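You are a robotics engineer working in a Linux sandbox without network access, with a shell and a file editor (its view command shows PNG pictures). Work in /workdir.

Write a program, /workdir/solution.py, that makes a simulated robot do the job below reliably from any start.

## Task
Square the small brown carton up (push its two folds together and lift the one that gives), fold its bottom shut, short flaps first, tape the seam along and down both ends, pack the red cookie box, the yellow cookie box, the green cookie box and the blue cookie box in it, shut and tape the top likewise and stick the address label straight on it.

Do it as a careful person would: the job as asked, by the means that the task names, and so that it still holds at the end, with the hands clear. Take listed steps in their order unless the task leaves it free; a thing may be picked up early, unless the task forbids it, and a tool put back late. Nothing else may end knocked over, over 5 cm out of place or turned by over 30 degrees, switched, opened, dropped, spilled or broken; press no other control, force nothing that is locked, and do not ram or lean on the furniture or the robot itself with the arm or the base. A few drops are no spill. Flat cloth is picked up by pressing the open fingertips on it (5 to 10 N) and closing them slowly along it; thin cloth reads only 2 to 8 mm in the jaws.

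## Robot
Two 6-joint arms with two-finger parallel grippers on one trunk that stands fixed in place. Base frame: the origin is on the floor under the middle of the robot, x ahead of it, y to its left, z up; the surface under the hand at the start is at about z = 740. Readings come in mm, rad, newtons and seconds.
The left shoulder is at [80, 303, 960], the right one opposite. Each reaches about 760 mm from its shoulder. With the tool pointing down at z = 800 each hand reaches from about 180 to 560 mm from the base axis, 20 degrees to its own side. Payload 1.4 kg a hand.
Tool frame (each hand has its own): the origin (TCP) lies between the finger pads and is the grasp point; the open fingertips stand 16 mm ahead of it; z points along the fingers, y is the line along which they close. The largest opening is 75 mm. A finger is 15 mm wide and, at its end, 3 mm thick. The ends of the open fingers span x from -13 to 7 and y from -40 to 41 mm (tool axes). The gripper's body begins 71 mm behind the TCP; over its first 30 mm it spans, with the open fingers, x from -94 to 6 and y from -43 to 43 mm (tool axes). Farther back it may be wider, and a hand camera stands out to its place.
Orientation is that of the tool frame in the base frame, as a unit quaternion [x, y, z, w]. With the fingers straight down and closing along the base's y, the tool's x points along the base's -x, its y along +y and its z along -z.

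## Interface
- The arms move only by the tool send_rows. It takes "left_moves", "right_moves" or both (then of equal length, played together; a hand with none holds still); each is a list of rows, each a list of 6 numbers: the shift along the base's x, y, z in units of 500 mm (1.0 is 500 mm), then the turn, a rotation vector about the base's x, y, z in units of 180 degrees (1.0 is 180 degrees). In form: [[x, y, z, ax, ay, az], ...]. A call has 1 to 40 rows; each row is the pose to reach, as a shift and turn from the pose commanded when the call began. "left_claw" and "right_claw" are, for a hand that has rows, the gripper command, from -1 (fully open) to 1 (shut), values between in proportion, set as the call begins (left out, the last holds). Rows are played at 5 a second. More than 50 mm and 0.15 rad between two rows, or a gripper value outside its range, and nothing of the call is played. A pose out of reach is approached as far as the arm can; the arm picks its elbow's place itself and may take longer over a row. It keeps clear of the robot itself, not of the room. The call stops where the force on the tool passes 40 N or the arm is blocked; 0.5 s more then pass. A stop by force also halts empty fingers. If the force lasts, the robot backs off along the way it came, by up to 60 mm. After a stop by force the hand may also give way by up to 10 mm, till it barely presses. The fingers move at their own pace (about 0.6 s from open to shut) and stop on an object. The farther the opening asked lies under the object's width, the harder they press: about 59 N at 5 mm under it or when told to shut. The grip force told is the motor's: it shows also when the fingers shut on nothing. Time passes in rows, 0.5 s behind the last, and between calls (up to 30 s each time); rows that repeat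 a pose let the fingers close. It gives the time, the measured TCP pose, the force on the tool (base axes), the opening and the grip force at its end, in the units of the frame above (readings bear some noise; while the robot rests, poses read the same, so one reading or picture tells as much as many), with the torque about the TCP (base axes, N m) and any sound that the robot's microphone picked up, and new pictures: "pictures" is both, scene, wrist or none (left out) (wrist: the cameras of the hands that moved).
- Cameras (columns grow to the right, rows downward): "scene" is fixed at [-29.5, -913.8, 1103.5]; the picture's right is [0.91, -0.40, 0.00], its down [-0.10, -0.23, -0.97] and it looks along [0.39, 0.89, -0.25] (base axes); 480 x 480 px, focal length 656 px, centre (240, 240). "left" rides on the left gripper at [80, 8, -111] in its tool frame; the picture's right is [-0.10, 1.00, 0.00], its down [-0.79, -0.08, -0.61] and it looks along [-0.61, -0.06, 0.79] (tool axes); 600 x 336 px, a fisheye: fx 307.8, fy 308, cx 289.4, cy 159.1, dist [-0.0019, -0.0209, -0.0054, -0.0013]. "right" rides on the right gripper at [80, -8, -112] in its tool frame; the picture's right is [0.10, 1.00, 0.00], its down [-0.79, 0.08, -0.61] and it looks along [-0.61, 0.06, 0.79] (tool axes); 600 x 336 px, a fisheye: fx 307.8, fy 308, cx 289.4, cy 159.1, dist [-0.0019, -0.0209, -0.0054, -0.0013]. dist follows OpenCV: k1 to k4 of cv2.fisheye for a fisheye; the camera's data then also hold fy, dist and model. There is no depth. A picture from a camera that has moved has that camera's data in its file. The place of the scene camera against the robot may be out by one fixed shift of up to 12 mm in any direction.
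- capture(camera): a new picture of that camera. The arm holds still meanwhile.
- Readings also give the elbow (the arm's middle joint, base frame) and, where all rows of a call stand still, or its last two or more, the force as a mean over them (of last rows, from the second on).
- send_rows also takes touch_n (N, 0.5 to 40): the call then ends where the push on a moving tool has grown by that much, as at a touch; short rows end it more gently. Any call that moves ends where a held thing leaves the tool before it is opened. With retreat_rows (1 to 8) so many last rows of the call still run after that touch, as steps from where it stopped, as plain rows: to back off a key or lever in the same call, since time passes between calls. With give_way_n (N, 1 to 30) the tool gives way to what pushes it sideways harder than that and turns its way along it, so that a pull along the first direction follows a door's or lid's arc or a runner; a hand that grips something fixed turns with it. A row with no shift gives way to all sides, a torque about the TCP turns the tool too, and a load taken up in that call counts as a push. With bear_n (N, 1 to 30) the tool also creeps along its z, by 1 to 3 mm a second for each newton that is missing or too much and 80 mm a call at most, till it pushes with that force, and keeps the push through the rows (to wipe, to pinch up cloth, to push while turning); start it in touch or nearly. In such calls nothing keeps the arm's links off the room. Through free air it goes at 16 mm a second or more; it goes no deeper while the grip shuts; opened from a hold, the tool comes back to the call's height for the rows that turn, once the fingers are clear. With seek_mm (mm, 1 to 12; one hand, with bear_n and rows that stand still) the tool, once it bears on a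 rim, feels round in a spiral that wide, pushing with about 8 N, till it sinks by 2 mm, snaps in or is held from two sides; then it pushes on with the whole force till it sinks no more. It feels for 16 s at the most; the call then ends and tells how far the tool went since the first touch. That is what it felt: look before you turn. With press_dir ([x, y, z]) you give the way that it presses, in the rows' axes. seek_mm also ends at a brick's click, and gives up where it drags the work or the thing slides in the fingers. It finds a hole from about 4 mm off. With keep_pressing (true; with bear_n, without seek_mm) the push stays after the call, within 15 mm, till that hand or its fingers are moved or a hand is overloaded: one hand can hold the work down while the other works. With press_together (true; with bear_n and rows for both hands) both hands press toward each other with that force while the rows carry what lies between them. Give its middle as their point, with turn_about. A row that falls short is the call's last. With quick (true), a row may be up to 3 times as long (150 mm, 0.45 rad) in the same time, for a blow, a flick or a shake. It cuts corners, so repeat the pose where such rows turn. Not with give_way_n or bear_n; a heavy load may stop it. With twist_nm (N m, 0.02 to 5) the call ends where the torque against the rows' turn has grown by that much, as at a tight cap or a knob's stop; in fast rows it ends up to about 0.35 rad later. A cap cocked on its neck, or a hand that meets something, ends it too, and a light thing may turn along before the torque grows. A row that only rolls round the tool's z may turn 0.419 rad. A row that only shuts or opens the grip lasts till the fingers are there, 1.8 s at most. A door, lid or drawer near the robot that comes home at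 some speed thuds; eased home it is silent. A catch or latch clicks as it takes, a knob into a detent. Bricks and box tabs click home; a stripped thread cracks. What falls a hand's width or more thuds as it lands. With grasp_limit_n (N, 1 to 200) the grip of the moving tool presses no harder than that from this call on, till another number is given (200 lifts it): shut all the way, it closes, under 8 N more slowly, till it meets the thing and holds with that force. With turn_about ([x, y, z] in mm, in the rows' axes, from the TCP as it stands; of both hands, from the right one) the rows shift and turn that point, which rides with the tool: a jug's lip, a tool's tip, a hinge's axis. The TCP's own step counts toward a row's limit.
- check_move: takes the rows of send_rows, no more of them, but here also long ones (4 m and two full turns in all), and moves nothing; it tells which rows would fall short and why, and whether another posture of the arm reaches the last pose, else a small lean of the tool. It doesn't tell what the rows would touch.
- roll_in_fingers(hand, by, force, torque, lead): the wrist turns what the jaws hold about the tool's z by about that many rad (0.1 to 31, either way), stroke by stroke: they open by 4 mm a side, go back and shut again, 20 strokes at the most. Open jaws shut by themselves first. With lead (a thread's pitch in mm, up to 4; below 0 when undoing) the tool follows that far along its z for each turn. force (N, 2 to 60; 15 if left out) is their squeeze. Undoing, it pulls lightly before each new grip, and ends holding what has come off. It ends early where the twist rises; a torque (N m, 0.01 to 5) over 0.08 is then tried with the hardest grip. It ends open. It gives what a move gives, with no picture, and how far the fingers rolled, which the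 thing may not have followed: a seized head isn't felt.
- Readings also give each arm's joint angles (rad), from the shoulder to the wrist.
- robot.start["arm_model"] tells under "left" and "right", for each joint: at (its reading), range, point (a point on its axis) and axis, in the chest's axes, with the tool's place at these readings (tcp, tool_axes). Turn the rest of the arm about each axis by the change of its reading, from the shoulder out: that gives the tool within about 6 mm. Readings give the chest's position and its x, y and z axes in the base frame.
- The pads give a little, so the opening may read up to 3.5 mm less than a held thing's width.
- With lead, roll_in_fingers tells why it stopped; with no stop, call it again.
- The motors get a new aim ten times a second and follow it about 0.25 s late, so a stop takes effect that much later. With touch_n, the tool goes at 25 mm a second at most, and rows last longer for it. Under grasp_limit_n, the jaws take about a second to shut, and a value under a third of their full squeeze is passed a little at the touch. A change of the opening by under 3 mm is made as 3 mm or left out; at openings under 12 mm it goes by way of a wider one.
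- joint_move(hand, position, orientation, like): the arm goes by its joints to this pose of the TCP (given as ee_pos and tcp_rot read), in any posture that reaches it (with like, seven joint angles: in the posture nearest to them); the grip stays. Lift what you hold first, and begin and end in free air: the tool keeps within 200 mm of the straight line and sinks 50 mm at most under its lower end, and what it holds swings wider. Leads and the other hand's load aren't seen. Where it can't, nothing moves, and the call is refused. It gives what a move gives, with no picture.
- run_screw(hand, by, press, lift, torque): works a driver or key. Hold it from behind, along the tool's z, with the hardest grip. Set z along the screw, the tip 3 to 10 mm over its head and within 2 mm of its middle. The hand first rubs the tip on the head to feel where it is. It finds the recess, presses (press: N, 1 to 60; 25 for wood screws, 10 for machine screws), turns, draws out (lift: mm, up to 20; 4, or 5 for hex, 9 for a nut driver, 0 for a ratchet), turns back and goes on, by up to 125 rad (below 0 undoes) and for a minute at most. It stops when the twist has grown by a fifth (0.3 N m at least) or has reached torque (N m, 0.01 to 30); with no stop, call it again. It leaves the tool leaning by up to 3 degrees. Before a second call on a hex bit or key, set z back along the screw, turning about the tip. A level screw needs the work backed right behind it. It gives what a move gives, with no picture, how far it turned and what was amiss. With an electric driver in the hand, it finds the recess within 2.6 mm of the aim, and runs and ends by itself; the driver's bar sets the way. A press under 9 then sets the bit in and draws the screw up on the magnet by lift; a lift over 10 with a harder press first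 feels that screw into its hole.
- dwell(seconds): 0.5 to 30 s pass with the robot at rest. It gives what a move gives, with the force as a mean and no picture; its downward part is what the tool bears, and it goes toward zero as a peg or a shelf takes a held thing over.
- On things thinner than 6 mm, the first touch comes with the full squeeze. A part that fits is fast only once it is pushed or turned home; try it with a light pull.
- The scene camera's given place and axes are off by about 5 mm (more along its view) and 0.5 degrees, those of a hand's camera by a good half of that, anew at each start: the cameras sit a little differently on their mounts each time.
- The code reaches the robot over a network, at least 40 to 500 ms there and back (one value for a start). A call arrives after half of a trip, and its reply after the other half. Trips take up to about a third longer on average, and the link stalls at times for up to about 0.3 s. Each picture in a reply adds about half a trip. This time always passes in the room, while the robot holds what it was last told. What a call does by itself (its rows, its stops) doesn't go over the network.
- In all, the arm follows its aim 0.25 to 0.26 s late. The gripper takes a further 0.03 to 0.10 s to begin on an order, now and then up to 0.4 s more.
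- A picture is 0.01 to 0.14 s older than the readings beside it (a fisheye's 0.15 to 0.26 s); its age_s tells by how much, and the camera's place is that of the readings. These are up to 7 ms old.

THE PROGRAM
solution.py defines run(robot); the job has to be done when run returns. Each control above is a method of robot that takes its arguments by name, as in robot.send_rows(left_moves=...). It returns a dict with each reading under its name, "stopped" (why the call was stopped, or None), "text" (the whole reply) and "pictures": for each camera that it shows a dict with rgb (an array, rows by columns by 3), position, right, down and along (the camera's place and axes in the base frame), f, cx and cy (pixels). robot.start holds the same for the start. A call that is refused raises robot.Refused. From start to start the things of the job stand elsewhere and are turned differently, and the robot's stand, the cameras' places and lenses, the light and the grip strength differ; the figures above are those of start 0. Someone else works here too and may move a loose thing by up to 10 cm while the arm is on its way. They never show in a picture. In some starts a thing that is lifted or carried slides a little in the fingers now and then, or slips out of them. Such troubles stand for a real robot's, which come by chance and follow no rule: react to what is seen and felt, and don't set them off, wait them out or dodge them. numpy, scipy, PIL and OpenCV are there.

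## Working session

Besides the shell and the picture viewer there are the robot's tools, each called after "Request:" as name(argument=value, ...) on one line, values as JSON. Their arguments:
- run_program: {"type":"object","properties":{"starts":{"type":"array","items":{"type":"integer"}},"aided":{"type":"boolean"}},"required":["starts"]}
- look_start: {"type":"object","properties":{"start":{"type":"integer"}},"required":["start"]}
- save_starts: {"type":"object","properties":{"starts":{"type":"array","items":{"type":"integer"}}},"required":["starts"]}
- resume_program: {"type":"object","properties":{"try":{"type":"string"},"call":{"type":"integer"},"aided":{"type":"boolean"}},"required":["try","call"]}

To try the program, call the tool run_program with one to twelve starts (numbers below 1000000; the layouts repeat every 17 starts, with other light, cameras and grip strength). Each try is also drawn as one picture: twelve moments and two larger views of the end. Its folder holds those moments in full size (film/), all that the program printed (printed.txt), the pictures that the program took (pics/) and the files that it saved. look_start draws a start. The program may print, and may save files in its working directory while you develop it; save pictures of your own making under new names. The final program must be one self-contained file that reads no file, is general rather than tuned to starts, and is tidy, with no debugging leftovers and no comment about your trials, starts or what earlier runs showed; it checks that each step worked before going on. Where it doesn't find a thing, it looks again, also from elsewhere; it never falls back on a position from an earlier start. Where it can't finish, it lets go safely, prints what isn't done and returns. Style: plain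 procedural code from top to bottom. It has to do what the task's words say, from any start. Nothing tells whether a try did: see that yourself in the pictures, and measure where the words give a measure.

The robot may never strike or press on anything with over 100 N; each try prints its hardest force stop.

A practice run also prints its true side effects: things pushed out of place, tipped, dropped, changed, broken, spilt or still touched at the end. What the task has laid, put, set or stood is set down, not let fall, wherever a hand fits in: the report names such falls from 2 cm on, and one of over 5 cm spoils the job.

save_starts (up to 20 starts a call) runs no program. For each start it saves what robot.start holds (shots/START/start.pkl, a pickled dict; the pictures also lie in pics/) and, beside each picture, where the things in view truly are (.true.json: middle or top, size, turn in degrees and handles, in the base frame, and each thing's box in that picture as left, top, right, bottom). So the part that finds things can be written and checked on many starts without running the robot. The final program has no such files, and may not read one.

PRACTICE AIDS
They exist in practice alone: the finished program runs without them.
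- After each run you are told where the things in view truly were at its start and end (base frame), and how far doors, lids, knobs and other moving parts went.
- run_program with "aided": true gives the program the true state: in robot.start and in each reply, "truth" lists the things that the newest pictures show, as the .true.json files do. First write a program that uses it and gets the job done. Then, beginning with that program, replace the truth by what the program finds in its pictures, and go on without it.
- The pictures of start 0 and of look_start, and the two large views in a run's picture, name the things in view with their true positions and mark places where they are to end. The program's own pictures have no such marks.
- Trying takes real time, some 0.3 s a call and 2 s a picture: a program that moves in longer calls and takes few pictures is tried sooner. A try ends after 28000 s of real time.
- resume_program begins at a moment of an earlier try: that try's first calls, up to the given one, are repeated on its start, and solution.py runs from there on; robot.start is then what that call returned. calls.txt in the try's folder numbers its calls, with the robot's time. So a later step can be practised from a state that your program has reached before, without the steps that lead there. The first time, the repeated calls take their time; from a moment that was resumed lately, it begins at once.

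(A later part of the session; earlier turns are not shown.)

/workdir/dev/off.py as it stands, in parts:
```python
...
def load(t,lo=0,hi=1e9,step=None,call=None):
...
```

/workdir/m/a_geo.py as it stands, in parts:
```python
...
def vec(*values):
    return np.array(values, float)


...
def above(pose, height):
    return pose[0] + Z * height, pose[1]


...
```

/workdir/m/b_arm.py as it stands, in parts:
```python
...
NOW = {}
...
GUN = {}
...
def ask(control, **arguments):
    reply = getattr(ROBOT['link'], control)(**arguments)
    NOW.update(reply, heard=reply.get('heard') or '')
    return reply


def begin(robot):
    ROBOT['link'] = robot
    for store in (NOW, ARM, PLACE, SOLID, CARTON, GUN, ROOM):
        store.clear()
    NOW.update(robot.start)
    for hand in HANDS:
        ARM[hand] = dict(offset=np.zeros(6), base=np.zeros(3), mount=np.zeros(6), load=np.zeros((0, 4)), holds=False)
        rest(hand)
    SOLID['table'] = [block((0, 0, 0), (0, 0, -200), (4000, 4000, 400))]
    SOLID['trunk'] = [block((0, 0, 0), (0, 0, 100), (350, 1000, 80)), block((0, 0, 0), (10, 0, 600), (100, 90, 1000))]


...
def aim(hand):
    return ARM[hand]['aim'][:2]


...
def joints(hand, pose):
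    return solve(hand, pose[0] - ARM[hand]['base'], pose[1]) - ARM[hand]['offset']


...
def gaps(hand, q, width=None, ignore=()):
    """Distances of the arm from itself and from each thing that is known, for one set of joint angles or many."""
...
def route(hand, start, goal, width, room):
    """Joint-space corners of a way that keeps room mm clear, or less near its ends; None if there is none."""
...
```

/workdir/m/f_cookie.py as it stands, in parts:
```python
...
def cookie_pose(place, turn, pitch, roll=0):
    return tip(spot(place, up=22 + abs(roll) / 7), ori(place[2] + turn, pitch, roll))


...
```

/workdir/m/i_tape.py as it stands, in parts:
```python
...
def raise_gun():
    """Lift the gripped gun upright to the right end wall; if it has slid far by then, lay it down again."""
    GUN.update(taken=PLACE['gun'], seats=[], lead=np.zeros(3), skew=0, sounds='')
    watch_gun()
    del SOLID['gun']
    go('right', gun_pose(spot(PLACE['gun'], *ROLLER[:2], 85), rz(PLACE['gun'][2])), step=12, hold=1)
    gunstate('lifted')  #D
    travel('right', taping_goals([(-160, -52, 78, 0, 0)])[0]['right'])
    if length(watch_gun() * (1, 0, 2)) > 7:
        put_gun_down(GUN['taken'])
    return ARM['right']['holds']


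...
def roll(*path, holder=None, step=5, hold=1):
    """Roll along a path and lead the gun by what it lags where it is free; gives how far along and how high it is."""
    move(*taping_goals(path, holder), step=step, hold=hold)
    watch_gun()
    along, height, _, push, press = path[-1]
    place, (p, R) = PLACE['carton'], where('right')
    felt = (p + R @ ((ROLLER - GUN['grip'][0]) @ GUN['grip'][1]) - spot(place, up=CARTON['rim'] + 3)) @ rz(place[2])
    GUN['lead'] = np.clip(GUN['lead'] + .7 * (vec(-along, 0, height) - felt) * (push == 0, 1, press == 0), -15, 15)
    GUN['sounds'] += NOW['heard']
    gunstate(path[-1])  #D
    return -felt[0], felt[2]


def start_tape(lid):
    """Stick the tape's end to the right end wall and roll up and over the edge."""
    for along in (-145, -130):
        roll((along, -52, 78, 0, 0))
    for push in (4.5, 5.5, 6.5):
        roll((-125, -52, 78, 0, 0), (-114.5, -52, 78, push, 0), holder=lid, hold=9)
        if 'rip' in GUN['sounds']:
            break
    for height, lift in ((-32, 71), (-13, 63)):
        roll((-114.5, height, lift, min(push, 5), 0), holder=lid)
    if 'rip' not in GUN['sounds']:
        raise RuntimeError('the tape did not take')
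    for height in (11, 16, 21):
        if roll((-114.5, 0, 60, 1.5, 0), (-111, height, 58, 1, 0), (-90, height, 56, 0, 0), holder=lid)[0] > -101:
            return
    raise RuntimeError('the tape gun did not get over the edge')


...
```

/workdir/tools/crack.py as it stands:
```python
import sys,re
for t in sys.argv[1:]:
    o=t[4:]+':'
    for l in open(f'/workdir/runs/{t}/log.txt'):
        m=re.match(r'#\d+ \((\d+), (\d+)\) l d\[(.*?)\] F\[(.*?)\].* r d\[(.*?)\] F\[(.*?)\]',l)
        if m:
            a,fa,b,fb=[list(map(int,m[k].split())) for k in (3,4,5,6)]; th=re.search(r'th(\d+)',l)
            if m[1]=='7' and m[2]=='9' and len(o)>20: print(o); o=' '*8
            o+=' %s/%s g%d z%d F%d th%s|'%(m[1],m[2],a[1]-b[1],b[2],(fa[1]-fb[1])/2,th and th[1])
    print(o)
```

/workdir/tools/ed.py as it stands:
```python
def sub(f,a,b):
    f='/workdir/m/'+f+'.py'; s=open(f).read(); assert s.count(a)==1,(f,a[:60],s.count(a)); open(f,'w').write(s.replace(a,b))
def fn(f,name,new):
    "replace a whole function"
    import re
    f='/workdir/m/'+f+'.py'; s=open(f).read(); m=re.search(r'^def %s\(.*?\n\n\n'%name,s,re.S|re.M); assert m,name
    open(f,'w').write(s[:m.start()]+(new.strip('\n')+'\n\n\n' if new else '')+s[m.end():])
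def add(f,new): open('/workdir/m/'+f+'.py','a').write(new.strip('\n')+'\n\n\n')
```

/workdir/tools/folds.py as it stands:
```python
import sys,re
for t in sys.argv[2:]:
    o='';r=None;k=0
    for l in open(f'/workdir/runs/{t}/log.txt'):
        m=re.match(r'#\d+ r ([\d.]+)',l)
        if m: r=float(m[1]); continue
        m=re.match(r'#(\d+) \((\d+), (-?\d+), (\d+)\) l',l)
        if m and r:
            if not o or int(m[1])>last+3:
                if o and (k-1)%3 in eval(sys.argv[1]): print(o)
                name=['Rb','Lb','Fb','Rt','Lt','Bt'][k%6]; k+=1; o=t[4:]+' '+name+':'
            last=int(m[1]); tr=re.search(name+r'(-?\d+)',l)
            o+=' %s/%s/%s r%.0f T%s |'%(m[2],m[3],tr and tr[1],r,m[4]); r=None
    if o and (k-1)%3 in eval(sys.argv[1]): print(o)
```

Request:
run_program(starts=[1,3,4,6,10,16], aided=true)

```text
start 1: the program ran to its end; ended at 421 s after 222 calls; force stops 0; side effects: post carton back bottom is still touched; post carton front bottom is still touched; tape gun is still touched; picture: runs/124_start1/film.png
truly, at the start (base frame, mm): small brown carton middle [412.0, 87.0, 741.0], turned -90.0 degrees; red cookie box middle [355.0, 397.0, 759.0], turned 170.0 degrees; small brown carton inside top [368.0, 88.0, 818.0], turned -90.0 degrees; yellow cookie box middle [361.0, 302.0, 759.0], turned 106.0 degrees; green cookie box middle [568.0, 343.0, 759.0], turned 70.0 degrees; blue cookie box middle [588.0, 241.0, 759.0], turned -162.0 degrees; address label middle [493.0, -393.0, 815.0], turned -90.0 degrees; small brown carton back bottom flap middle [323.0, -62.0, 750.0], turned to 0.0 degrees (shut 90.0, open 0.0); small brown carton front bottom flap middle [324.0, 88.0, 741.0], turned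 to 0.0 degrees (shut 90.0, open 0.0); small brown carton back wall middle [411.0, -63.0, 750.0], turned to 178.0 degrees (shut 90.0, open 0.0); small brown carton left bottom flap middle [328.0, 113.0, 748.0], turned to 0.0 degrees (shut 90.0, open 0.0); small brown carton left wall middle [412.0, 112.0, 748.0], turned to 2.0 degrees (shut 90.0, open 0.0); small brown carton back top flap middle [499.0, -63.0, 750.0], turned to 0.0 degrees (shut 90.0, open 0.0); small brown carton front top flap middle [500.0, 87.0, 741.0], turned to 0.0 degrees (shut 90.0, open 0.0); small brown carton left top flap middle [497.0, 112.0, 748.0], turned to 0.0 degrees (shut 90.0, open 0.0); red tape gun middle [418.0, -269.0, 769.0], turned 10.0 degrees
truly, at the end (base frame, mm): small brown carton middle [332.0, -13.0, 865.0], turned -92.0 degrees; red cookie box middle [355.0, 397.0, 759.0], turned 170.0 degrees; small brown carton inside top [408.0, -16.0, 910.0], turned -92.0 degrees; yellow cookie box middle [423.0, 477.0, 759.0], turned -83.0 degrees; green cookie box middle [568.0, 343.0, 759.0], turned 70.0 degrees; blue cookie box middle [516.0, 488.0, 759.0], turned -60.0 degrees; address label middle [493.0, -393.0, 815.0], turned -90.0 degrees; small brown carton left bottom flap middle [409.0, 45.0, 912.0], turned to 90.0 degrees (shut 90.0, open 0.0); red tape gun middle [401.0, -119.0, 1058.0], turned -89.0 degrees; small brown carton front bottom flap middle [370.0, -14.0, 915.0], turned to 90.3 degrees (shut 90.0, open 0.0); small brown carton left wall middle [412.0, 82.0, 865.0], turned to 87.4 degrees (shut 90.0, open 0.0); small brown carton back bottom flap middle [447.0, -24.0, 915.0], turned to 90.0 degrees (shut 90.0, open 0.0); small brown carton back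 wall middle [485.0, -25.0, 866.0], turned to 92.6 degrees (shut 90.0, open 0.0); small brown carton right bottom flap middle [407.0, -83.0, 912.0], turned to 90.0 degrees (shut 90.0, open 0.0); small brown carton left top flap middle [412.0, 82.0, 781.0], turned to -0.0 degrees (shut 90.0, open 0.0); small brown carton right wall middle [404.0, -121.0, 866.0], turned to 87.4 degrees (shut 90.0, open 0.0)
truly, parts that move: small brown carton back bottom flap turns from 90 (shut) to 0 (open) degrees: 0 at the start, -8 to 90 on the way, 90 at the end; small brown carton front bottom flap turns from 90 (shut) to 0 (open) degrees: 0 at the start, -0.4 to 90.3 on the way, 90.3 at the end; small brown carton back wall turns from 90 (shut) to 0 (open) degrees: 178 at the start, 45 to 178 on the way, 92.6 at the end; small brown carton left bottom flap turns from 90 (shut) to 0 (open) degrees: 0 at the start, -0.4 to 151.8 on the way, 90 at the end; small brown carton left wall turns from 90 (shut) to 0 (open) degrees: 2 at the start, 2 to 135 on the way, 87.4 at the end; small brown carton back top flap turns from 90 (shut) to 0 (open) degrees: 0 at the start, 0 to 2.8 on the way, 2.8 at the end; small brown carton front top flap turns from 90 (shut) to 0 (open) degrees: 0 at the start, 0 to 1.9 on the way, 0.5 at the end; small brown carton left top flap turns from 90 (shut) to 0 (open) degrees: 0 at the start, 0 to 0 on the way, -0 at the end
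FAIL 6 # 222 the tape did not take

start 3: the program ran to its end; ended at 470 s after 240 calls; force stops 0; side effects: post carton back bottom is still touched; post carton front bottom is still touched; tape gun is still touched; picture: runs/124_start3/film.png
truly, at the start (base frame, mm): small brown carton middle [326.0, 75.0, 741.0], turned -86.0 degrees; red cookie box middle [322.0, 368.0, 759.0], turned -81.0 degrees; small brown carton inside top [281.0, 72.0, 818.0], turned -86.0 degrees; yellow cookie box middle [338.0, 258.0, 759.0], turned -169.0 degrees; green cookie box middle [434.0, 375.0, 759.0], turned -44.0 degrees; blue cookie box middle [499.0, 221.0, 759.0], turned -153.0 degrees; address label middle [442.0, -398.0, 815.0], turned -86.0 degrees; small brown carton back bottom flap middle [248.0, -80.0, 750.0], turned to 0.0 degrees (shut 90.0, open 0.0); small brown carton back wall middle [336.0, -75.0, 750.0], turned to 178.0 degrees (shut 90.0, open 0.0); small brown carton front bottom flap middle [238.0, 69.0, 741.0], turned to 0.0 degrees (shut 90.0, open 0.0); small brown carton left bottom flap middle [240.0, 95.0, 748.0], turned to 0.0 degrees (shut 90.0, open 0.0); small brown carton left wall middle [324.0, 100.0, 748.0], turned to 2.0 degrees (shut 90.0, open 0.0); small brown carton right bottom flap middle [253.0, -105.0, 744.0], turned to -0.0 degrees (shut 90.0, open 0.0); small brown carton right wall middle [337.0, -100.0, 744.0], turned to 2.0 degrees (shut 90.0, open 0.0); small brown carton back top flap middle [423.0, -69.0, 750.0], turned to 0.0 degrees (shut 90.0, open 0.0); small brown carton front top flap middle [414.0, 81.0, 741.0], turned to 0.0 degrees (shut 90.0, open 0.0)
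truly, at the end (base frame, mm): small brown carton middle [325.0, -11.0, 866.0], turned -94.0 degrees; red cookie box middle [333.0, 460.0, 759.0], turned -82.0 degrees; small brown carton inside top [401.0, -16.0, 910.0], turned -94.0 degrees; green cookie box middle [410.0, 430.0, 759.0], turned 79.0 degrees; blue cookie box middle [472.0, 527.0, 759.0], turned 159.0 degrees; address label middle [442.0, -398.0, 815.0], turned -86.0 degrees; small brown carton left bottom flap middle [404.0, 45.0, 912.0], turned to 90.0 degrees (shut 90.0, open 0.0); red tape gun middle [392.0, -115.0, 1058.0], turned -94.0 degrees; small brown carton front bottom flap middle [363.0, -13.0, 916.0], turned to 90.3 degrees (shut 90.0, open 0.0); small brown carton left wall middle [408.0, 82.0, 865.0], turned to 87.4 degrees (shut 90.0, open 0.0); small brown carton back bottom flap middle [439.0, -25.0, 916.0], turned to 90.3 degrees (shut 90.0, open 0.0); small brown carton back wall middle [477.0, -28.0, 866.0], turned to 92.6 degrees (shut 90.0, open 0.0); small brown carton right bottom flap middle [398.0, -83.0, 913.0], turned to 90.0 degrees (shut 90.0, open 0.0); small brown carton left top flap middle [408.0, 82.0, 781.0], turned to 0.0 degrees (shut 90.0, open 0.0); small brown carton right wall middle [394.0, -121.0, 866.0], turned to 87.4 degrees (shut 90.0, open 0.0); small brown carton front top flap middle [326.0, -11.0, 778.0], turned to 0.8 degrees (shut 90.0, open 0.0)
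truly, parts that move: small brown carton back bottom flap turns from 90 (shut) to 0 (open) degrees: 0 at the start, -8.3 to 90.3 on the way, 90.3 at the end; small brown carton back wall turns from 90 (shut) to 0 (open) degrees: 178 at the start, 45 to 178 on the way, 92.6 at the end; small brown carton front bottom flap turns from 90 (shut) to 0 (open) degrees: 0 at the start, -0.3 to 90.3 on the way, 90.3 at the end; small brown carton left bottom flap turns from 90 (shut) to 0 (open) degrees: 0 at the start, -0.3 to 151.5 on the way, 90 at the end; small brown carton left wall turns from 90 (shut) to 0 (open) degrees: 2 at the start, 2 to 135 on the way, 87.4 at the end; small brown carton right bottom flap turns from 90 (shut) to 0 (open) degrees: -0 at the start, -0 to 151.5 on the way, 90 at the end; small brown carton right wall turns from 90 (shut) to 0 (open) degrees: 2 at the start, 2 to 135 on the way, 87.4 at the end; small brown carton back top flap turns from 90 (shut) to 0 (open) degrees: 0 at the start, 0 to 2 on the way, 2 at the end
FAIL 6 # 240 the tape did not take

start 4: the program ran to its end; ended at 188 s after 82 calls; force stops 0; side effects: cookie box blue is still touched; picture: runs/124_start4/film.png
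truly, at the start (base frame, mm): small brown carton middle [456.0, 30.0, 741.0], turned -101.0 degrees; red cookie box middle [437.0, 376.0, 759.0], turned -102.0 degrees; small brown carton inside top [412.0, 39.0, 818.0], turned -101.0 degrees; yellow cookie box middle [543.0, 223.0, 759.0], turned 1.0 degrees; green cookie box middle [688.0, 219.0, 759.0], turned 95.0 degrees; blue cookie box middle [632.0, -95.0, 759.0], turned -161.0 degrees; address label middle [447.0, -472.0, 815.0], turned -91.0 degrees; small brown carton left bottom flap middle [378.0, 71.0, 748.0], turned to 0.0 degrees (shut 90.0, open 0.0); label feeder middle [473.0, -472.0, 777.0], turned -91.0 degrees; small brown carton front bottom flap middle [370.0, 47.0, 741.0], turned to 0.0 degrees (shut 90.0, open 0.0); small brown carton left wall middle [461.0, 55.0, 748.0], turned to 2.0 degrees (shut 90.0, open 0.0); red tape gun middle [425.0, -311.0, 769.0], turned 6.0 degrees; small brown carton left top flap middle [544.0, 38.0, 748.0], turned to 0.0 degrees (shut 90.0, open 0.0); small brown carton front top flap middle [542.0, 13.0, 741.0], turned to 0.0 degrees (shut 90.0, open 0.0); small brown carton back bottom flap middle [340.0, -100.0, 750.0], turned to 0.0 degrees (shut 90.0, open 0.0); small brown carton right bottom flap middle [339.0, -125.0, 744.0], turned to -0.0 degrees (shut 90.0, open 0.0)
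truly, at the end (base frame, mm): red cookie box middle [437.0, 376.0, 759.0], turned -102.0 degrees; small brown carton inside top [412.0, 39.0, 818.0], turned -101.0 degrees; yellow cookie box middle [370.0, 469.0, 759.0], turned 97.0 degrees; green cookie box middle [688.0, 219.0, 759.0], turned 95.0 degrees; blue cookie box middle [368.0, 303.0, 824.0], turned -105.0 degrees; address label middle [447.0, -472.0, 815.0], turned -91.0 degrees; small brown carton left bottom flap middle [378.0, 71.0, 748.0], turned to 0.0 degrees (shut 90.0, open 0.0); small brown carton front bottom flap middle [370.0, 47.0, 741.0], turned to 0.0 degrees (shut 90.0, open 0.0); small brown carton left wall middle [461.0, 55.0, 748.0], turned to 2.0 degrees (shut 90.0, open 0.0); small brown carton left top flap middle [544.0, 38.0, 748.0], turned to 0.0 degrees (shut 90.0, open 0.0); small brown carton front top flap middle [542.0, 13.0, 741.0], turned to 0.0 degrees (shut 90.0, open 0.0); small brown carton back bottom flap middle [340.0, -100.0, 750.0], turned to 0.0 degrees (shut 90.0, open 0.0); small brown carton back wall middle [427.0, -117.0, 750.0], turned to 178.0 degrees (shut 90.0, open 0.0)
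truly, parts that move: small brown carton left bottom flap turns from 90 (shut) to 0 (open) degrees: 0 at the start, 0 to 0 on the way, 0 at the end; small brown carton front bottom flap turns from 90 (shut) to 0 (open) degrees: 0 at the start, 0 to 0 on the way, 0 at the end; small brown carton left wall turns from 90 (shut) to 0 (open) degrees: 2 at the start, 2 to 2 on the way, 2 at the end; small brown carton left top flap turns from 90 (shut) to 0 (open) degrees: 0 at the start, 0 to 0 on the way, 0 at the end; small brown carton front top flap turns from 90 (shut) to 0 (open) degrees: 0 at the start, 0 to 0 on the way, 0 at the end; small brown carton back bottom flap turns from 90 (shut) to 0 (open) degrees: 0 at the start, 0 to 0 on the way, 0 at the end; small brown carton right bottom flap turns from 90 (shut) to 0 (open) degrees: -0 at the start, -0 to -0 on the way, -0 at the end; small brown carton right wall turns from 90 (shut) to 0 (open) degrees: 2 at the start, 2 to 2 on the way, 2 at the end
FAIL 1 # 82 a move was stopped (out of reach)

start 6: the program ran to its end; ended at 488 s after 241 calls; force stops 0; side effects: post carton back bottom is still touched; post carton front bottom is still touched; tape gun is still touched; picture: runs/124_start6/film.png
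truly, at the start (base frame, mm): small brown carton middle [434.0, 146.0, 741.0], turned -87.0 degrees; red cookie box middle [251.0, 297.0, 759.0], turned -131.0 degrees; small brown carton inside top [389.0, 144.0, 818.0], turned -87.0 degrees; yellow cookie box middle [368.0, 337.0, 759.0], turned -101.0 degrees; green cookie box middle [305.0, 485.0, 759.0], turned 66.0 degrees; blue cookie box middle [510.0, 350.0, 759.0], turned -75.0 degrees; address label middle [523.0, -371.0, 815.0], turned -87.0 degrees; small brown carton back bottom flap middle [353.0, -8.0, 750.0], turned to 0.0 degrees (shut 90.0, open 0.0); small brown carton front bottom flap middle [346.0, 141.0, 741.0], turned to 0.0 degrees (shut 90.0, open 0.0); small brown carton back wall middle [441.0, -4.0, 750.0], turned to 178.0 degrees (shut 90.0, open 0.0); small brown carton left bottom flap middle [348.0, 167.0, 748.0], turned to 0.0 degrees (shut 90.0, open 0.0); small brown carton left wall middle [432.0, 171.0, 748.0], turned to 2.0 degrees (shut 90.0, open 0.0); small brown carton back top flap middle [529.0, 0.0, 750.0], turned to 0.0 degrees (shut 90.0, open 0.0); red tape gun middle [401.0, -223.0, 769.0], turned 18.0 degrees; small brown carton front top flap middle [521.0, 150.0, 741.0], turned to 0.0 degrees (shut 90.0, open 0.0); small brown carton left top flap middle [517.0, 175.0, 748.0], turned to 0.0 degrees (shut 90.0, open 0.0)
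truly, at the end (base frame, mm): small brown carton middle [328.0, -8.0, 866.0], turned -94.0 degrees; red cookie box middle [251.0, 297.0, 759.0], turned -131.0 degrees; small brown carton inside top [404.0, -13.0, 910.0], turned -94.0 degrees; green cookie box middle [305.0, 485.0, 759.0], turned 66.0 degrees; address label middle [523.0, -371.0, 815.0], turned -87.0 degrees; small brown carton left bottom flap middle [407.0, 47.0, 912.0], turned to 90.0 degrees (shut 90.0, open 0.0); red tape gun middle [394.0, -113.0, 1058.0], turned -92.0 degrees; small brown carton front bottom flap middle [366.0, -10.0, 915.0], turned to 90.3 degrees (shut 90.0, open 0.0); small brown carton back bottom flap middle [442.0, -23.0, 915.0], turned to 90.3 degrees (shut 90.0, open 0.0); small brown carton left wall middle [411.0, 85.0, 865.0], turned to 87.4 degrees (shut 90.0, open 0.0); small brown carton back wall middle [480.0, -26.0, 866.0], turned to 92.6 degrees (shut 90.0, open 0.0); small brown carton right bottom flap middle [401.0, -80.0, 912.0], turned to 90.0 degrees (shut 90.0, open 0.0); small brown carton left top flap middle [411.0, 85.0, 781.0], turned to -0.0 degrees (shut 90.0, open 0.0); small brown carton right wall middle [396.0, -118.0, 866.0], turned to 87.4 degrees (shut 90.0, open 0.0); small brown carton front top flap middle [328.0, -8.0, 778.0], turned to 0.5 degrees (shut 90.0, open 0.0); small brown carton back top flap middle [479.0, -26.0, 778.0], turned to 1.0 degrees (shut 90.0, open 0.0)
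truly, parts that move: small brown carton back bottom flap turns from 90 (shut) to 0 (open) degrees: 0 at the start, -6.5 to 90.3 on the way, 90.3 at the end; small brown carton front bottom flap turns from 90 (shut) to 0 (open) degrees: 0 at the start, 0 to 90.3 on the way, 90.3 at the end; small brown carton back wall turns from 90 (shut) to 0 (open) degrees: 178 at the start, 45 to 178 on the way, 92.6 at the end; small brown carton left bottom flap turns from 90 (shut) to 0 (open) degrees: 0 at the start, 0 to 152.2 on the way, 90 at the end; small brown carton left wall turns from 90 (shut) to 0 (open) degrees: 2 at the start, 2 to 135 on the way, 87.4 at the end; small brown carton back top flap turns from 90 (shut) to 0 (open) degrees: 0 at the start, -0.1 to 3.4 on the way, 1 at the end; small brown carton front top flap turns from 90 (shut) to 0 (open) degrees: 0 at the start, -1.1 to 5.1 on the way, 0.5 at the end; small brown carton left top flap turns from 90 (shut) to 0 (open) degrees: 0 at the start, 0 to 0 on the way, -0 at the end
FAIL 6 # 241 the tape did not take

start 10: the program ran to its end; ended at 433 s after 223 calls; force stops 0; side effects: post carton back bottom is still touched; post carton front bottom is still touched; tape gun is still touched; picture: runs/124_start10/film.png
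truly, at the start (base frame, mm): small brown carton middle [260.0, 84.0, 741.0], turned -86.0 degrees; red cookie box middle [291.0, 331.0, 759.0], turned -126.0 degrees; small brown carton inside top [216.0, 81.0, 818.0], turned -86.0 degrees; yellow cookie box middle [413.0, 270.0, 759.0], turned 12.0 degrees; green cookie box middle [478.0, 423.0, 759.0], turned 8.0 degrees; blue cookie box middle [320.0, 503.0, 759.0], turned -155.0 degrees; address label middle [465.0, -407.0, 815.0], turned -97.0 degrees; small brown carton back wall middle [271.0, -65.0, 750.0], turned to 178.0 degrees (shut 90.0, open 0.0); small brown carton left wall middle [259.0, 110.0, 748.0], turned to 2.0 degrees (shut 90.0, open 0.0); small brown carton back top flap middle [359.0, -59.0, 750.0], turned to 0.0 degrees (shut 90.0, open 0.0); small brown carton back bottom flap middle [183.0, -71.0, 750.0], turned to 0.0 degrees (shut 90.0, open 0.0); small brown carton front top flap middle [348.0, 91.0, 741.0], turned to 0.0 degrees (shut 90.0, open 0.0); small brown carton left top flap middle [343.0, 116.0, 748.0], turned to 0.0 degrees (shut 90.0, open 0.0); small brown carton front bottom flap middle [173.0, 78.0, 741.0], turned to 0.0 degrees (shut 90.0, open 0.0); small brown carton left bottom flap middle [174.0, 103.0, 748.0], turned to 0.0 degrees (shut 90.0, open 0.0); red tape gun middle [339.0, -252.0, 769.0], turned 4.0 degrees
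truly, at the end (base frame, mm): small brown carton middle [318.0, -12.0, 866.0], turned -92.0 degrees; red cookie box middle [368.0, 413.0, 759.0], turned 173.0 degrees; small brown carton inside top [395.0, -15.0, 911.0], turned -92.0 degrees; yellow cookie box middle [440.0, 511.0, 759.0], turned -52.0 degrees; green cookie box middle [478.0, 423.0, 759.0], turned 8.0 degrees; blue cookie box middle [320.0, 503.0, 759.0], turned -155.0 degrees; address label middle [465.0, -407.0, 815.0], turned -97.0 degrees; small brown carton left bottom flap middle [396.0, 46.0, 912.0], turned to 90.0 degrees (shut 90.0, open 0.0); red tape gun middle [392.0, -116.0, 1060.0], turned -89.0 degrees; small brown carton left wall middle [399.0, 83.0, 865.0], turned to 87.5 degrees (shut 90.0, open 0.0); small brown carton back bottom flap middle [433.0, -22.0, 917.0], turned to 88.4 degrees (shut 90.0, open 0.0); small brown carton front bottom flap middle [356.0, -13.0, 916.0], turned to 90.3 degrees (shut 90.0, open 0.0); small brown carton back wall middle [471.0, -24.0, 866.0], turned to 92.5 degrees (shut 90.0, open 0.0); small brown carton right bottom flap middle [394.0, -82.0, 913.0], turned to 90.0 degrees (shut 90.0, open 0.0); small brown carton left top flap middle [399.0, 83.0, 781.0], turned to 0.4 degrees (shut 90.0, open 0.0); small brown carton right wall middle [391.0, -120.0, 866.0], turned to 87.5 degrees (shut 90.0, open 0.0)
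truly, parts that move: small brown carton back wall turns from 90 (shut) to 0 (open) degrees: 178 at the start, 45 to 178 on the way, 92.5 at the end; small brown carton left wall turns from 90 (shut) to 0 (open) degrees: 2 at the start, 2 to 135 on the way, 87.5 at the end; small brown carton back top flap turns from 90 (shut) to 0 (open) degrees: 0 at the start, -1.3 to 2.9 on the way, -1.3 at the end; small brown carton back bottom flap turns from 90 (shut) to 0 (open) degrees: 0 at the start, -6.9 to 88.4 on the way, 88.4 at the end; small brown carton front top flap turns from 90 (shut) to 0 (open) degrees: 0 at the start, 0 to 3.3 on the way, 3.2 at the end; small brown carton left top flap turns from 90 (shut) to 0 (open) degrees: 0 at the start, 0 to 0.4 on the way, 0.4 at the end; small brown carton front bottom flap turns from 90 (shut) to 0 (open) degrees: 0 at the start, 0 to 90.3 on the way, 90.3 at the end; small brown carton left bottom flap turns from 90 (shut) to 0 (open) degrees: 0 at the start, 0 to 152.2 on the way, 90 at the end
FAIL 6 # 223 the tape did not take

start 16: the program ran to its end; ended at 519 s after 279 calls; force stops 0; side effects: post carton back bottom is still touched; post carton front bottom is still touched; tape gun is still touched; picture: runs/124_start16/film.png
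truly, at the start (base frame, mm): red cookie box middle [495.0, 415.0, 759.0], turned -148.0 degrees; small brown carton inside top [418.0, 87.0, 818.0], turned -95.0 degrees; yellow cookie box middle [644.0, 333.0, 759.0], turned -137.0 degrees; green cookie box middle [387.0, 268.0, 759.0], turned 102.0 degrees; blue cookie box middle [680.0, -14.0, 759.0], turned 97.0 degrees; address label middle [550.0, -449.0, 815.0], turned -94.0 degrees; small brown carton back bottom flap middle [362.0, -59.0, 750.0], turned to 0.0 degrees (shut 90.0, open 0.0); small brown carton right bottom flap middle [363.0, -84.0, 744.0], turned to -0.0 degrees (shut 90.0, open 0.0); small brown carton back wall middle [449.0, -66.0, 750.0], turned to 178.0 degrees (shut 90.0, open 0.0); small brown carton right wall middle [447.0, -92.0, 744.0], turned to 2.0 degrees (shut 90.0, open 0.0); small brown carton front bottom flap middle [375.0, 90.0, 741.0], turned to 0.0 degrees (shut 90.0, open 0.0); small brown carton left bottom flap middle [380.0, 115.0, 748.0], turned to 0.0 degrees (shut 90.0, open 0.0); small brown carton back top flap middle [537.0, -74.0, 750.0], turned to 0.0 degrees (shut 90.0, open 0.0); small brown carton right top flap middle [532.0, -99.0, 744.0], turned to -0.0 degrees (shut 90.0, open 0.0); small brown carton left wall middle [464.0, 108.0, 748.0], turned to 2.0 degrees (shut 90.0, open 0.0); small brown carton front top flap middle [550.0, 76.0, 741.0], turned to 0.0 degrees (shut 90.0, open 0.0)
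truly, at the end (base frame, mm): small brown carton middle [320.0, -9.0, 866.0], turned -93.0 degrees; red cookie box middle [495.0, 415.0, 759.0], turned -148.0 degrees; small brown carton inside top [396.0, -13.0, 911.0], turned -93.0 degrees; yellow cookie box middle [644.0, 333.0, 759.0], turned -137.0 degrees; green cookie box middle [378.0, 431.0, 759.0], turned 18.0 degrees; blue cookie box middle [387.0, 326.0, 759.0], turned 173.0 degrees; address label middle [550.0, -449.0, 815.0], turned -94.0 degrees; small brown carton left bottom flap middle [398.0, 47.0, 912.0], turned to 90.0 degrees (shut 90.0, open 0.0); red tape gun middle [390.0, -113.0, 1053.0], turned -94.0 degrees; small brown carton left wall middle [402.0, 84.0, 865.0], turned to 87.4 degrees (shut 90.0, open 0.0); small brown carton front bottom flap middle [358.0, -11.0, 916.0], turned to 90.3 degrees (shut 90.0, open 0.0); small brown carton back bottom flap middle [434.0, -22.0, 917.0], turned to 89.0 degrees (shut 90.0, open 0.0); small brown carton back wall middle [472.0, -25.0, 866.0], turned to 92.6 degrees (shut 90.0, open 0.0); small brown carton right bottom flap middle [394.0, -80.0, 913.0], turned to 90.0 degrees (shut 90.0, open 0.0); small brown carton left top flap middle [402.0, 83.0, 781.0], turned to 1.2 degrees (shut 90.0, open 0.0); small brown carton right wall middle [390.0, -118.0, 867.0], turned to 87.4 degrees (shut 90.0, open 0.0)
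truly, parts that move: small brown carton back bottom flap turns from 90 (shut) to 0 (open) degrees: 0 at the start, -9 to 89 on the way, 89 at the end; small brown carton right bottom flap turns from 90 (shut) to 0 (open) degrees: -0 at the start, -0 to 151.1 on the way, 90 at the end; small brown carton back wall turns from 90 (shut) to 0 (open) degrees: 178 at the start, 45 to 178 on the way, 92.6 at the end; small brown carton right wall turns from 90 (shut) to 0 (open) degrees: 2 at the start, 2 to 135 on the way, 87.4 at the end; small brown carton front bottom flap turns from 90 (shut) to 0 (open) degrees: 0 at the start, 0 to 90.3 on the way, 90.3 at the end; small brown carton left bottom flap turns from 90 (shut) to 0 (open) degrees: 0 at the start, -0.7 to 151.4 on the way, 90 at the end; small brown carton back top flap turns from 90 (shut) to 0 (open) degrees: 0 at the start, -0.7 to 5.5 on the way, -0.7 at the end; small brown carton right top flap turns from 90 (shut) to 0 (open) degrees: -0 at the start, -0 to 0.1 on the way, 0.1 at the end
FAIL 6 # 279 the tape did not take
```

```bash
cd /workdir && cat > /tmp/a.py <<'EOF'
exec(open('tools/ed.py').read())
sub('b_arm',"NOW.update(reply, heard=reply.get('heard') or '')","NOW.update(reply, sounds=NOW['sounds'] + (reply.get('heard') or ''))")
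sub('b_arm',"NOW.update(robot.start)","NOW.update(robot.start, sounds='')")
sub('i_tape',"    GUN['sounds'] += NOW['heard']\n","")
sub('i_tape',", skew=0, sounds='')",", skew=0)")
sub('i_tape',"    for along in (-145, -130):","    NOW['sounds'] = ''\n    for along in (-145, -130):")
s=open('m/i_tape.py').read().replace("GUN['sounds']","NOW['sounds']"); open('m/i_tape.py','w').write(s)
EOF
python3 /tmp/a.py; for s in 1 3 4 6 10 16; do N=500 tools/s 124_start$s; done; W=130 tools/l 124_start4 74 90;  W=130 tools/l 124_start16 80 112 | grep -i blue; grep -h seat runs/124_start1/log.txt runs/124_start3/log.txt | cut -c1-60; python3 tools/crack.py 124_start1 124_start3 124_start6 124_start10 124_start16 | cut -c1-200;  python3 tools/folds.py "[1,2]" 124_start1 124_start10 124_start16 | cut -c1-250
```

```text
#0 =0; #64 =1; #97 =2; #119 =3; #126 =4; #189 =5; #208 =6; #222 FAIL the tape did not take ['tape_seam', 'start_tape'];

#0 =0; #64 =1; #81 weak red [338.6 465.7 270. ] 0.24; #114 =2; #136 =3; #139 ! stopped in row 6 (right hand): the held thing left the tool; the commanded pose is now the measured one; #144 =4; #207 =5; #226 =6; #240 FAIL the tape did not take ['tape_seam', 'start_tape'];

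#0 =0; #64 =1; #82 !  right hand out of reach, approached as far as the arm can: row 17 (row 17: the arm would meet the other arm; short by 25.0 ; #82 FAIL a move was stopped (out of reach) ['lay_flat_straight', 'make_room', 'rearrange', 'take_cookie', 'travel', 'go', 'move'];

#0 =0; #64 =1; #113 =2; #135 =3; #138 ! stopped in row 5 (right hand): the held thing left the tool; the commanded pose is now the measured one; #143 =4; #207 =5; #227 =6; #241 FAIL the tape did not take ['tape_seam', 'start_tape'];

#0 =0; #23 lag left [1.1 -4.5 -6.7]; #64 =1; #97 =2; #119 =3; #122 ! stopped in row 4 (right hand): the held thing left the tool; the commanded pose is now the measured one; #127 =4; #189 =5; #209 =6; #223 FAIL the tape did not take ['tape_seam', 'start_tape'];

#0 =0; #64 =1; #136 =2; #149 ! stopped in row 3 (right hand): the held thing left the tool; the commanded pose is now the measured one; #150 ! stopped in row 2 (right hand): the held thing left the tool; the commanded pose is now the measured one; #153 ! stopped in row 2 (right hand): the held thing left the tool; the commanded pose is now the measured one; #176 =3; #179 ! stopped in row 4 (right hand): the held thing left the tool; the commanded pose is now the measured one; #184 =4; #246 =5; #

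#75 yellow [370.9 473.3 96.3] 0.79 miss [0.9 4.3 -0.7]
#75 carry blue [633.1 -96.1 17.2] right (0, 51, 0) [318.1 335.6 82.8]
#78 blue [637. -93.1 18.8] 0.76 miss [5. 1.9 -0.2]
#81 took blue (0, 51, 0) 52.1 [623. -93. 794.] y-161.0 t2
#82 !  right hand out of reach, approached as far as the arm can: row 17 (row 17: the arm would meet the other arm; short by 25.0 
#82 FAIL a move was stopped (out of reach) ['lay_flat_straight', 'make_room', 'rearrange', 'take_cookie', 'travel', 'go', 'move']
#86 blue [668.4 79.3 97.4] 0.89 miss [2.4 1.3 0.4]
#86 carry blue [668.4 79.3 97.4] left (180, 40, 16) [387.4 330. 174. ]
#89 blue [667.9 77.4 97.4] 0.78 miss [1.9 -0.6 0.4]
#96 blue [665.6 75.5 99. ] 0.70 miss [2.6 -1.5 1. ]
#96 carry blue [665.6 75.5 99. ] left (180, 40, 16) [387.4 330. 174. ]
#99 blue [666.1 79.4 98.3] 0.83 miss [3.1 2.4 0.3]
#106 blue [663.2 75.4 99.2] 0.70 miss [2.2 -1.6 0.2]
#106 carry blue [663.2 75.4 99.2] left (180, 51, 8) [387.4 330. 174. ]
#109 blue [664.8 80. 99. ] 0.82 miss [3.8 3. 0. ]
#112 took blue (180, 51, 8) 54.2 [655. 77. 801.] y101.0 t1
#205 seat [1.6 1.4 1.1] 0.80 [0. 0. 0.]
#208 seat [1.1 1.1 0.9] 0.80 [-0.5 -0.3 -0.1]
#210 seat [0.5 0.4 0.9] 0.80 [-1.1 -1. -0.2]
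#212 seat [1.3 1. 1. ] 0.80 [-0.3 -0.4 -0.1]
#214 seat [0.1 1.9 1.5] 0.80 [-1.5 0.5 0.4]
#216 seat [-0.1 2.5 1.7] 0.80 [-1.8 1.1 0.7]
#218 seat [0.2 2.9 1.4] 0.85 [-1.5 1.5 0.3]
#220 seat [0.1 2.7 1.6] 0.85 [-1.5 1.3 0.5]
#222 seat [-0.6 2.6 1.8] 0.80 [-2.3 1.2 0.7]
#223 seat [-0.5 -0. 1.2] 0.80 [0. 0. 0.]
#226 seat [-1.7 -0. 1.6] 0.80 [-1.2 -0. 0.3]
#228 seat [-2.1 0.1 1.9] 0.80 [-1.5 0.1 0.6]
#230 seat [-2.5 0.4 2.1] 0.75 [-2. 0.4 0.8]
#232 seat [-2.8 1.6 2.4] 0.80 [-2.3 1.6 1.2]
#234 seat [-2.2 1.8 2. ] 0.80 [-1.7 1.8 0.8]
#236 seat [-2.1 0.9 1.4] 0.80 [-1.6 0.9 0.1]
#238 seat [-2.3 1.6 1.7] 0.80 [-1.8 1.6 0.5]
#240 seat [-3.7 2. 2.2] 0.80 [-3.2 2. 1. ]
start1: 7/9 g-10 z-1 F8 th2| 7/17 g-16 z2 F18 th6| 7/24 g-20 z4 F24 th6| 14/15 g-13 z3 F12 th14| 22/9 g-6 z-4 F6 th19| 35/7 g-9 z0 F4 th36| 48/5 g-7 z-3 F4 th48|
start3: 7/9 g-8 z1 F9 th2| 7/17 g-17 z5 F15 th9| 7/24 g-22 z13 F22 th12| 14/15 g-16 z7 F12 th17| 22/9 g-10 z1 F6 th21| 35/7 g-12 z6 F5 th38| 48/5 g-11 z4 F4 th51|
start6: 7/9 g-6 z1 F9 th2| 7/17 g-14 z5 F15 th8| 7/24 g-22 z13 F25 th12| 14/15 g-16 z8 F11 th17| 22/9 g-11 z4 F7 th23| 35/7 g-12 z5 F6 th38| 48/5 g-9 z3 F4 th51|
start10: 7/9 g-9 z1 F8 th2| 7/17 g-15 z4 F16 th6| 7/24 g-19 z6 F25 th7| 14/15 g-11 z3 F12 th13| 22/9 g-5 z-4 F6 th17| 35/7 g-3 z-1 F6 th32| 48/5 g-6 z-3 F3 th48|
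start16: 7/9 g-7 z1 F9 th2| 7/17 g-12 z3 F17 th2| 7/24 g-16 z5 F24 th2| 14/15 g-9 z2 F13 th2| 22/9 g-1 z-3 F8 th2| 35/7 g-1 z4 F7 th2| 48/5 g9 z4 F11 th2|
         7/9 g-7 z0 F9 th2| 7/17 g-12 z3 F16 th6| 7/26 g-19 z7 F24 th7| 14/15 g-13 z3 F11 th14| 22/9 g-7 z0 F6 th21| 35/7 g-7 z1 F6 th35| 48/5 g-4 z1 F5 th48|
start1 Lb: 10/16/10 r54 T190 | 35/27/19 r50 T190 | 46/39/32 r53 T222 | 58/55/50 r54 T250 | 74/75/73 r54 T264 | 90/97/98 r49 T259 |
start1 Fb: 10/15/14 r48 T290 | 34/18/18 r46 T290 | 37/32/31 r47 T356 | 51/49/48 r47 T376 | 68/72/75 r45 T385 | 90/89/90 r40 T368 |
start10 Lb: 10/17/10 r54 T190 | 36/27/18 r51 T190 | 46/40/31 r52 T228 | 59/57/51 r54 T253 | 76/77/74 r54 T260 | 90/94/93 r51 T254 |
start10 Fb: 10/20/18 r52 T290 | 39/28/27 r51 T290 | 47/44/43 r51 T333 | 63/64/65 r51 T345 | 83/89/90 r47 T341 |
start16 Lb: 10/16/10 r53 T190 | 35/26/18 r50 T190 | 45/38/31 r51 T225 | 57/54/48 r52 T251 | 73/73/72 r52 T263 | 90/96/99 r48 T262 |
start16 Fb: 10/19/17 r54 T290 | 38/26/27 r52 T290 | 45/42/43 r52 T336 | 61/60/63 r50 T349 | 79/85/90 r46 T352 |
```

```bash
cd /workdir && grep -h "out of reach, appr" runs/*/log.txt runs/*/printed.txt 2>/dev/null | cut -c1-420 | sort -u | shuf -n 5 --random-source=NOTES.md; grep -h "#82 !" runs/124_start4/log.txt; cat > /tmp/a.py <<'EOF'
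exec(open('/workdir/dev/off.py').read())
load('124_start4',78,78,call=81)
g=above(cookie_pose(vec(318.1,335.6,82.8),0,51,0),45); s=joints('right',aim('right')); q=joints('right',g)
c=route('right',s,q,52,28); print(c and np.degrees(c), np.degrees(s))
for a,b in zip([s]+c,c): print(gaps('right',np.linspace(a,b,10),52)[:,1])
EOF
tools/o
```

```text
     right hand out of reach, approached as far as the arm can: row 6 (row 6: the arm would meet the robot's body; short by 13.0 mm and 0.0 rad)
     right hand out of reach, approached as far as the arm can: row 1 (row 1: the arm would meet the robot's body; short by 35.0 mm and 0.087 rad)
     right hand out of reach, approached as far as the arm can: row 1 (row 1: the arm would meet the robot's body; short by 33.0 mm and 0.087 rad)
     left hand out of reach, approached as far as the arm can: row 1 (row 1: the arm would meet the other arm; short by 27.0 mm and 0.052 rad)
     right hand out of reach, approached as far as the arm can: row 3 (row 3: joint 4 at its end (1 is at the shoulder); short by 6.0 mm and 0.017 rad)
#82 !  right hand out of reach, approached as far as the arm can: row 17 (row 17: the arm would meet the other arm; short by 25.0 mm and 0.052 rad)
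[[ 37.9  43.4  63.    8.7  90.   -3.8]
 [ 64.6  71.9  40.5  17.1  74.5 -13.8]] [19.5 49.5 83.9 -5.1 89.1 -1.7]
[342.7 324.8 305.5 285.3 265.3 245.9 227.4 208.9 185.6 162. ]
[162.  129.6  96.9  66.4  43.2  14.1 -12.5 -23.6 -35.6 -54.2]
```

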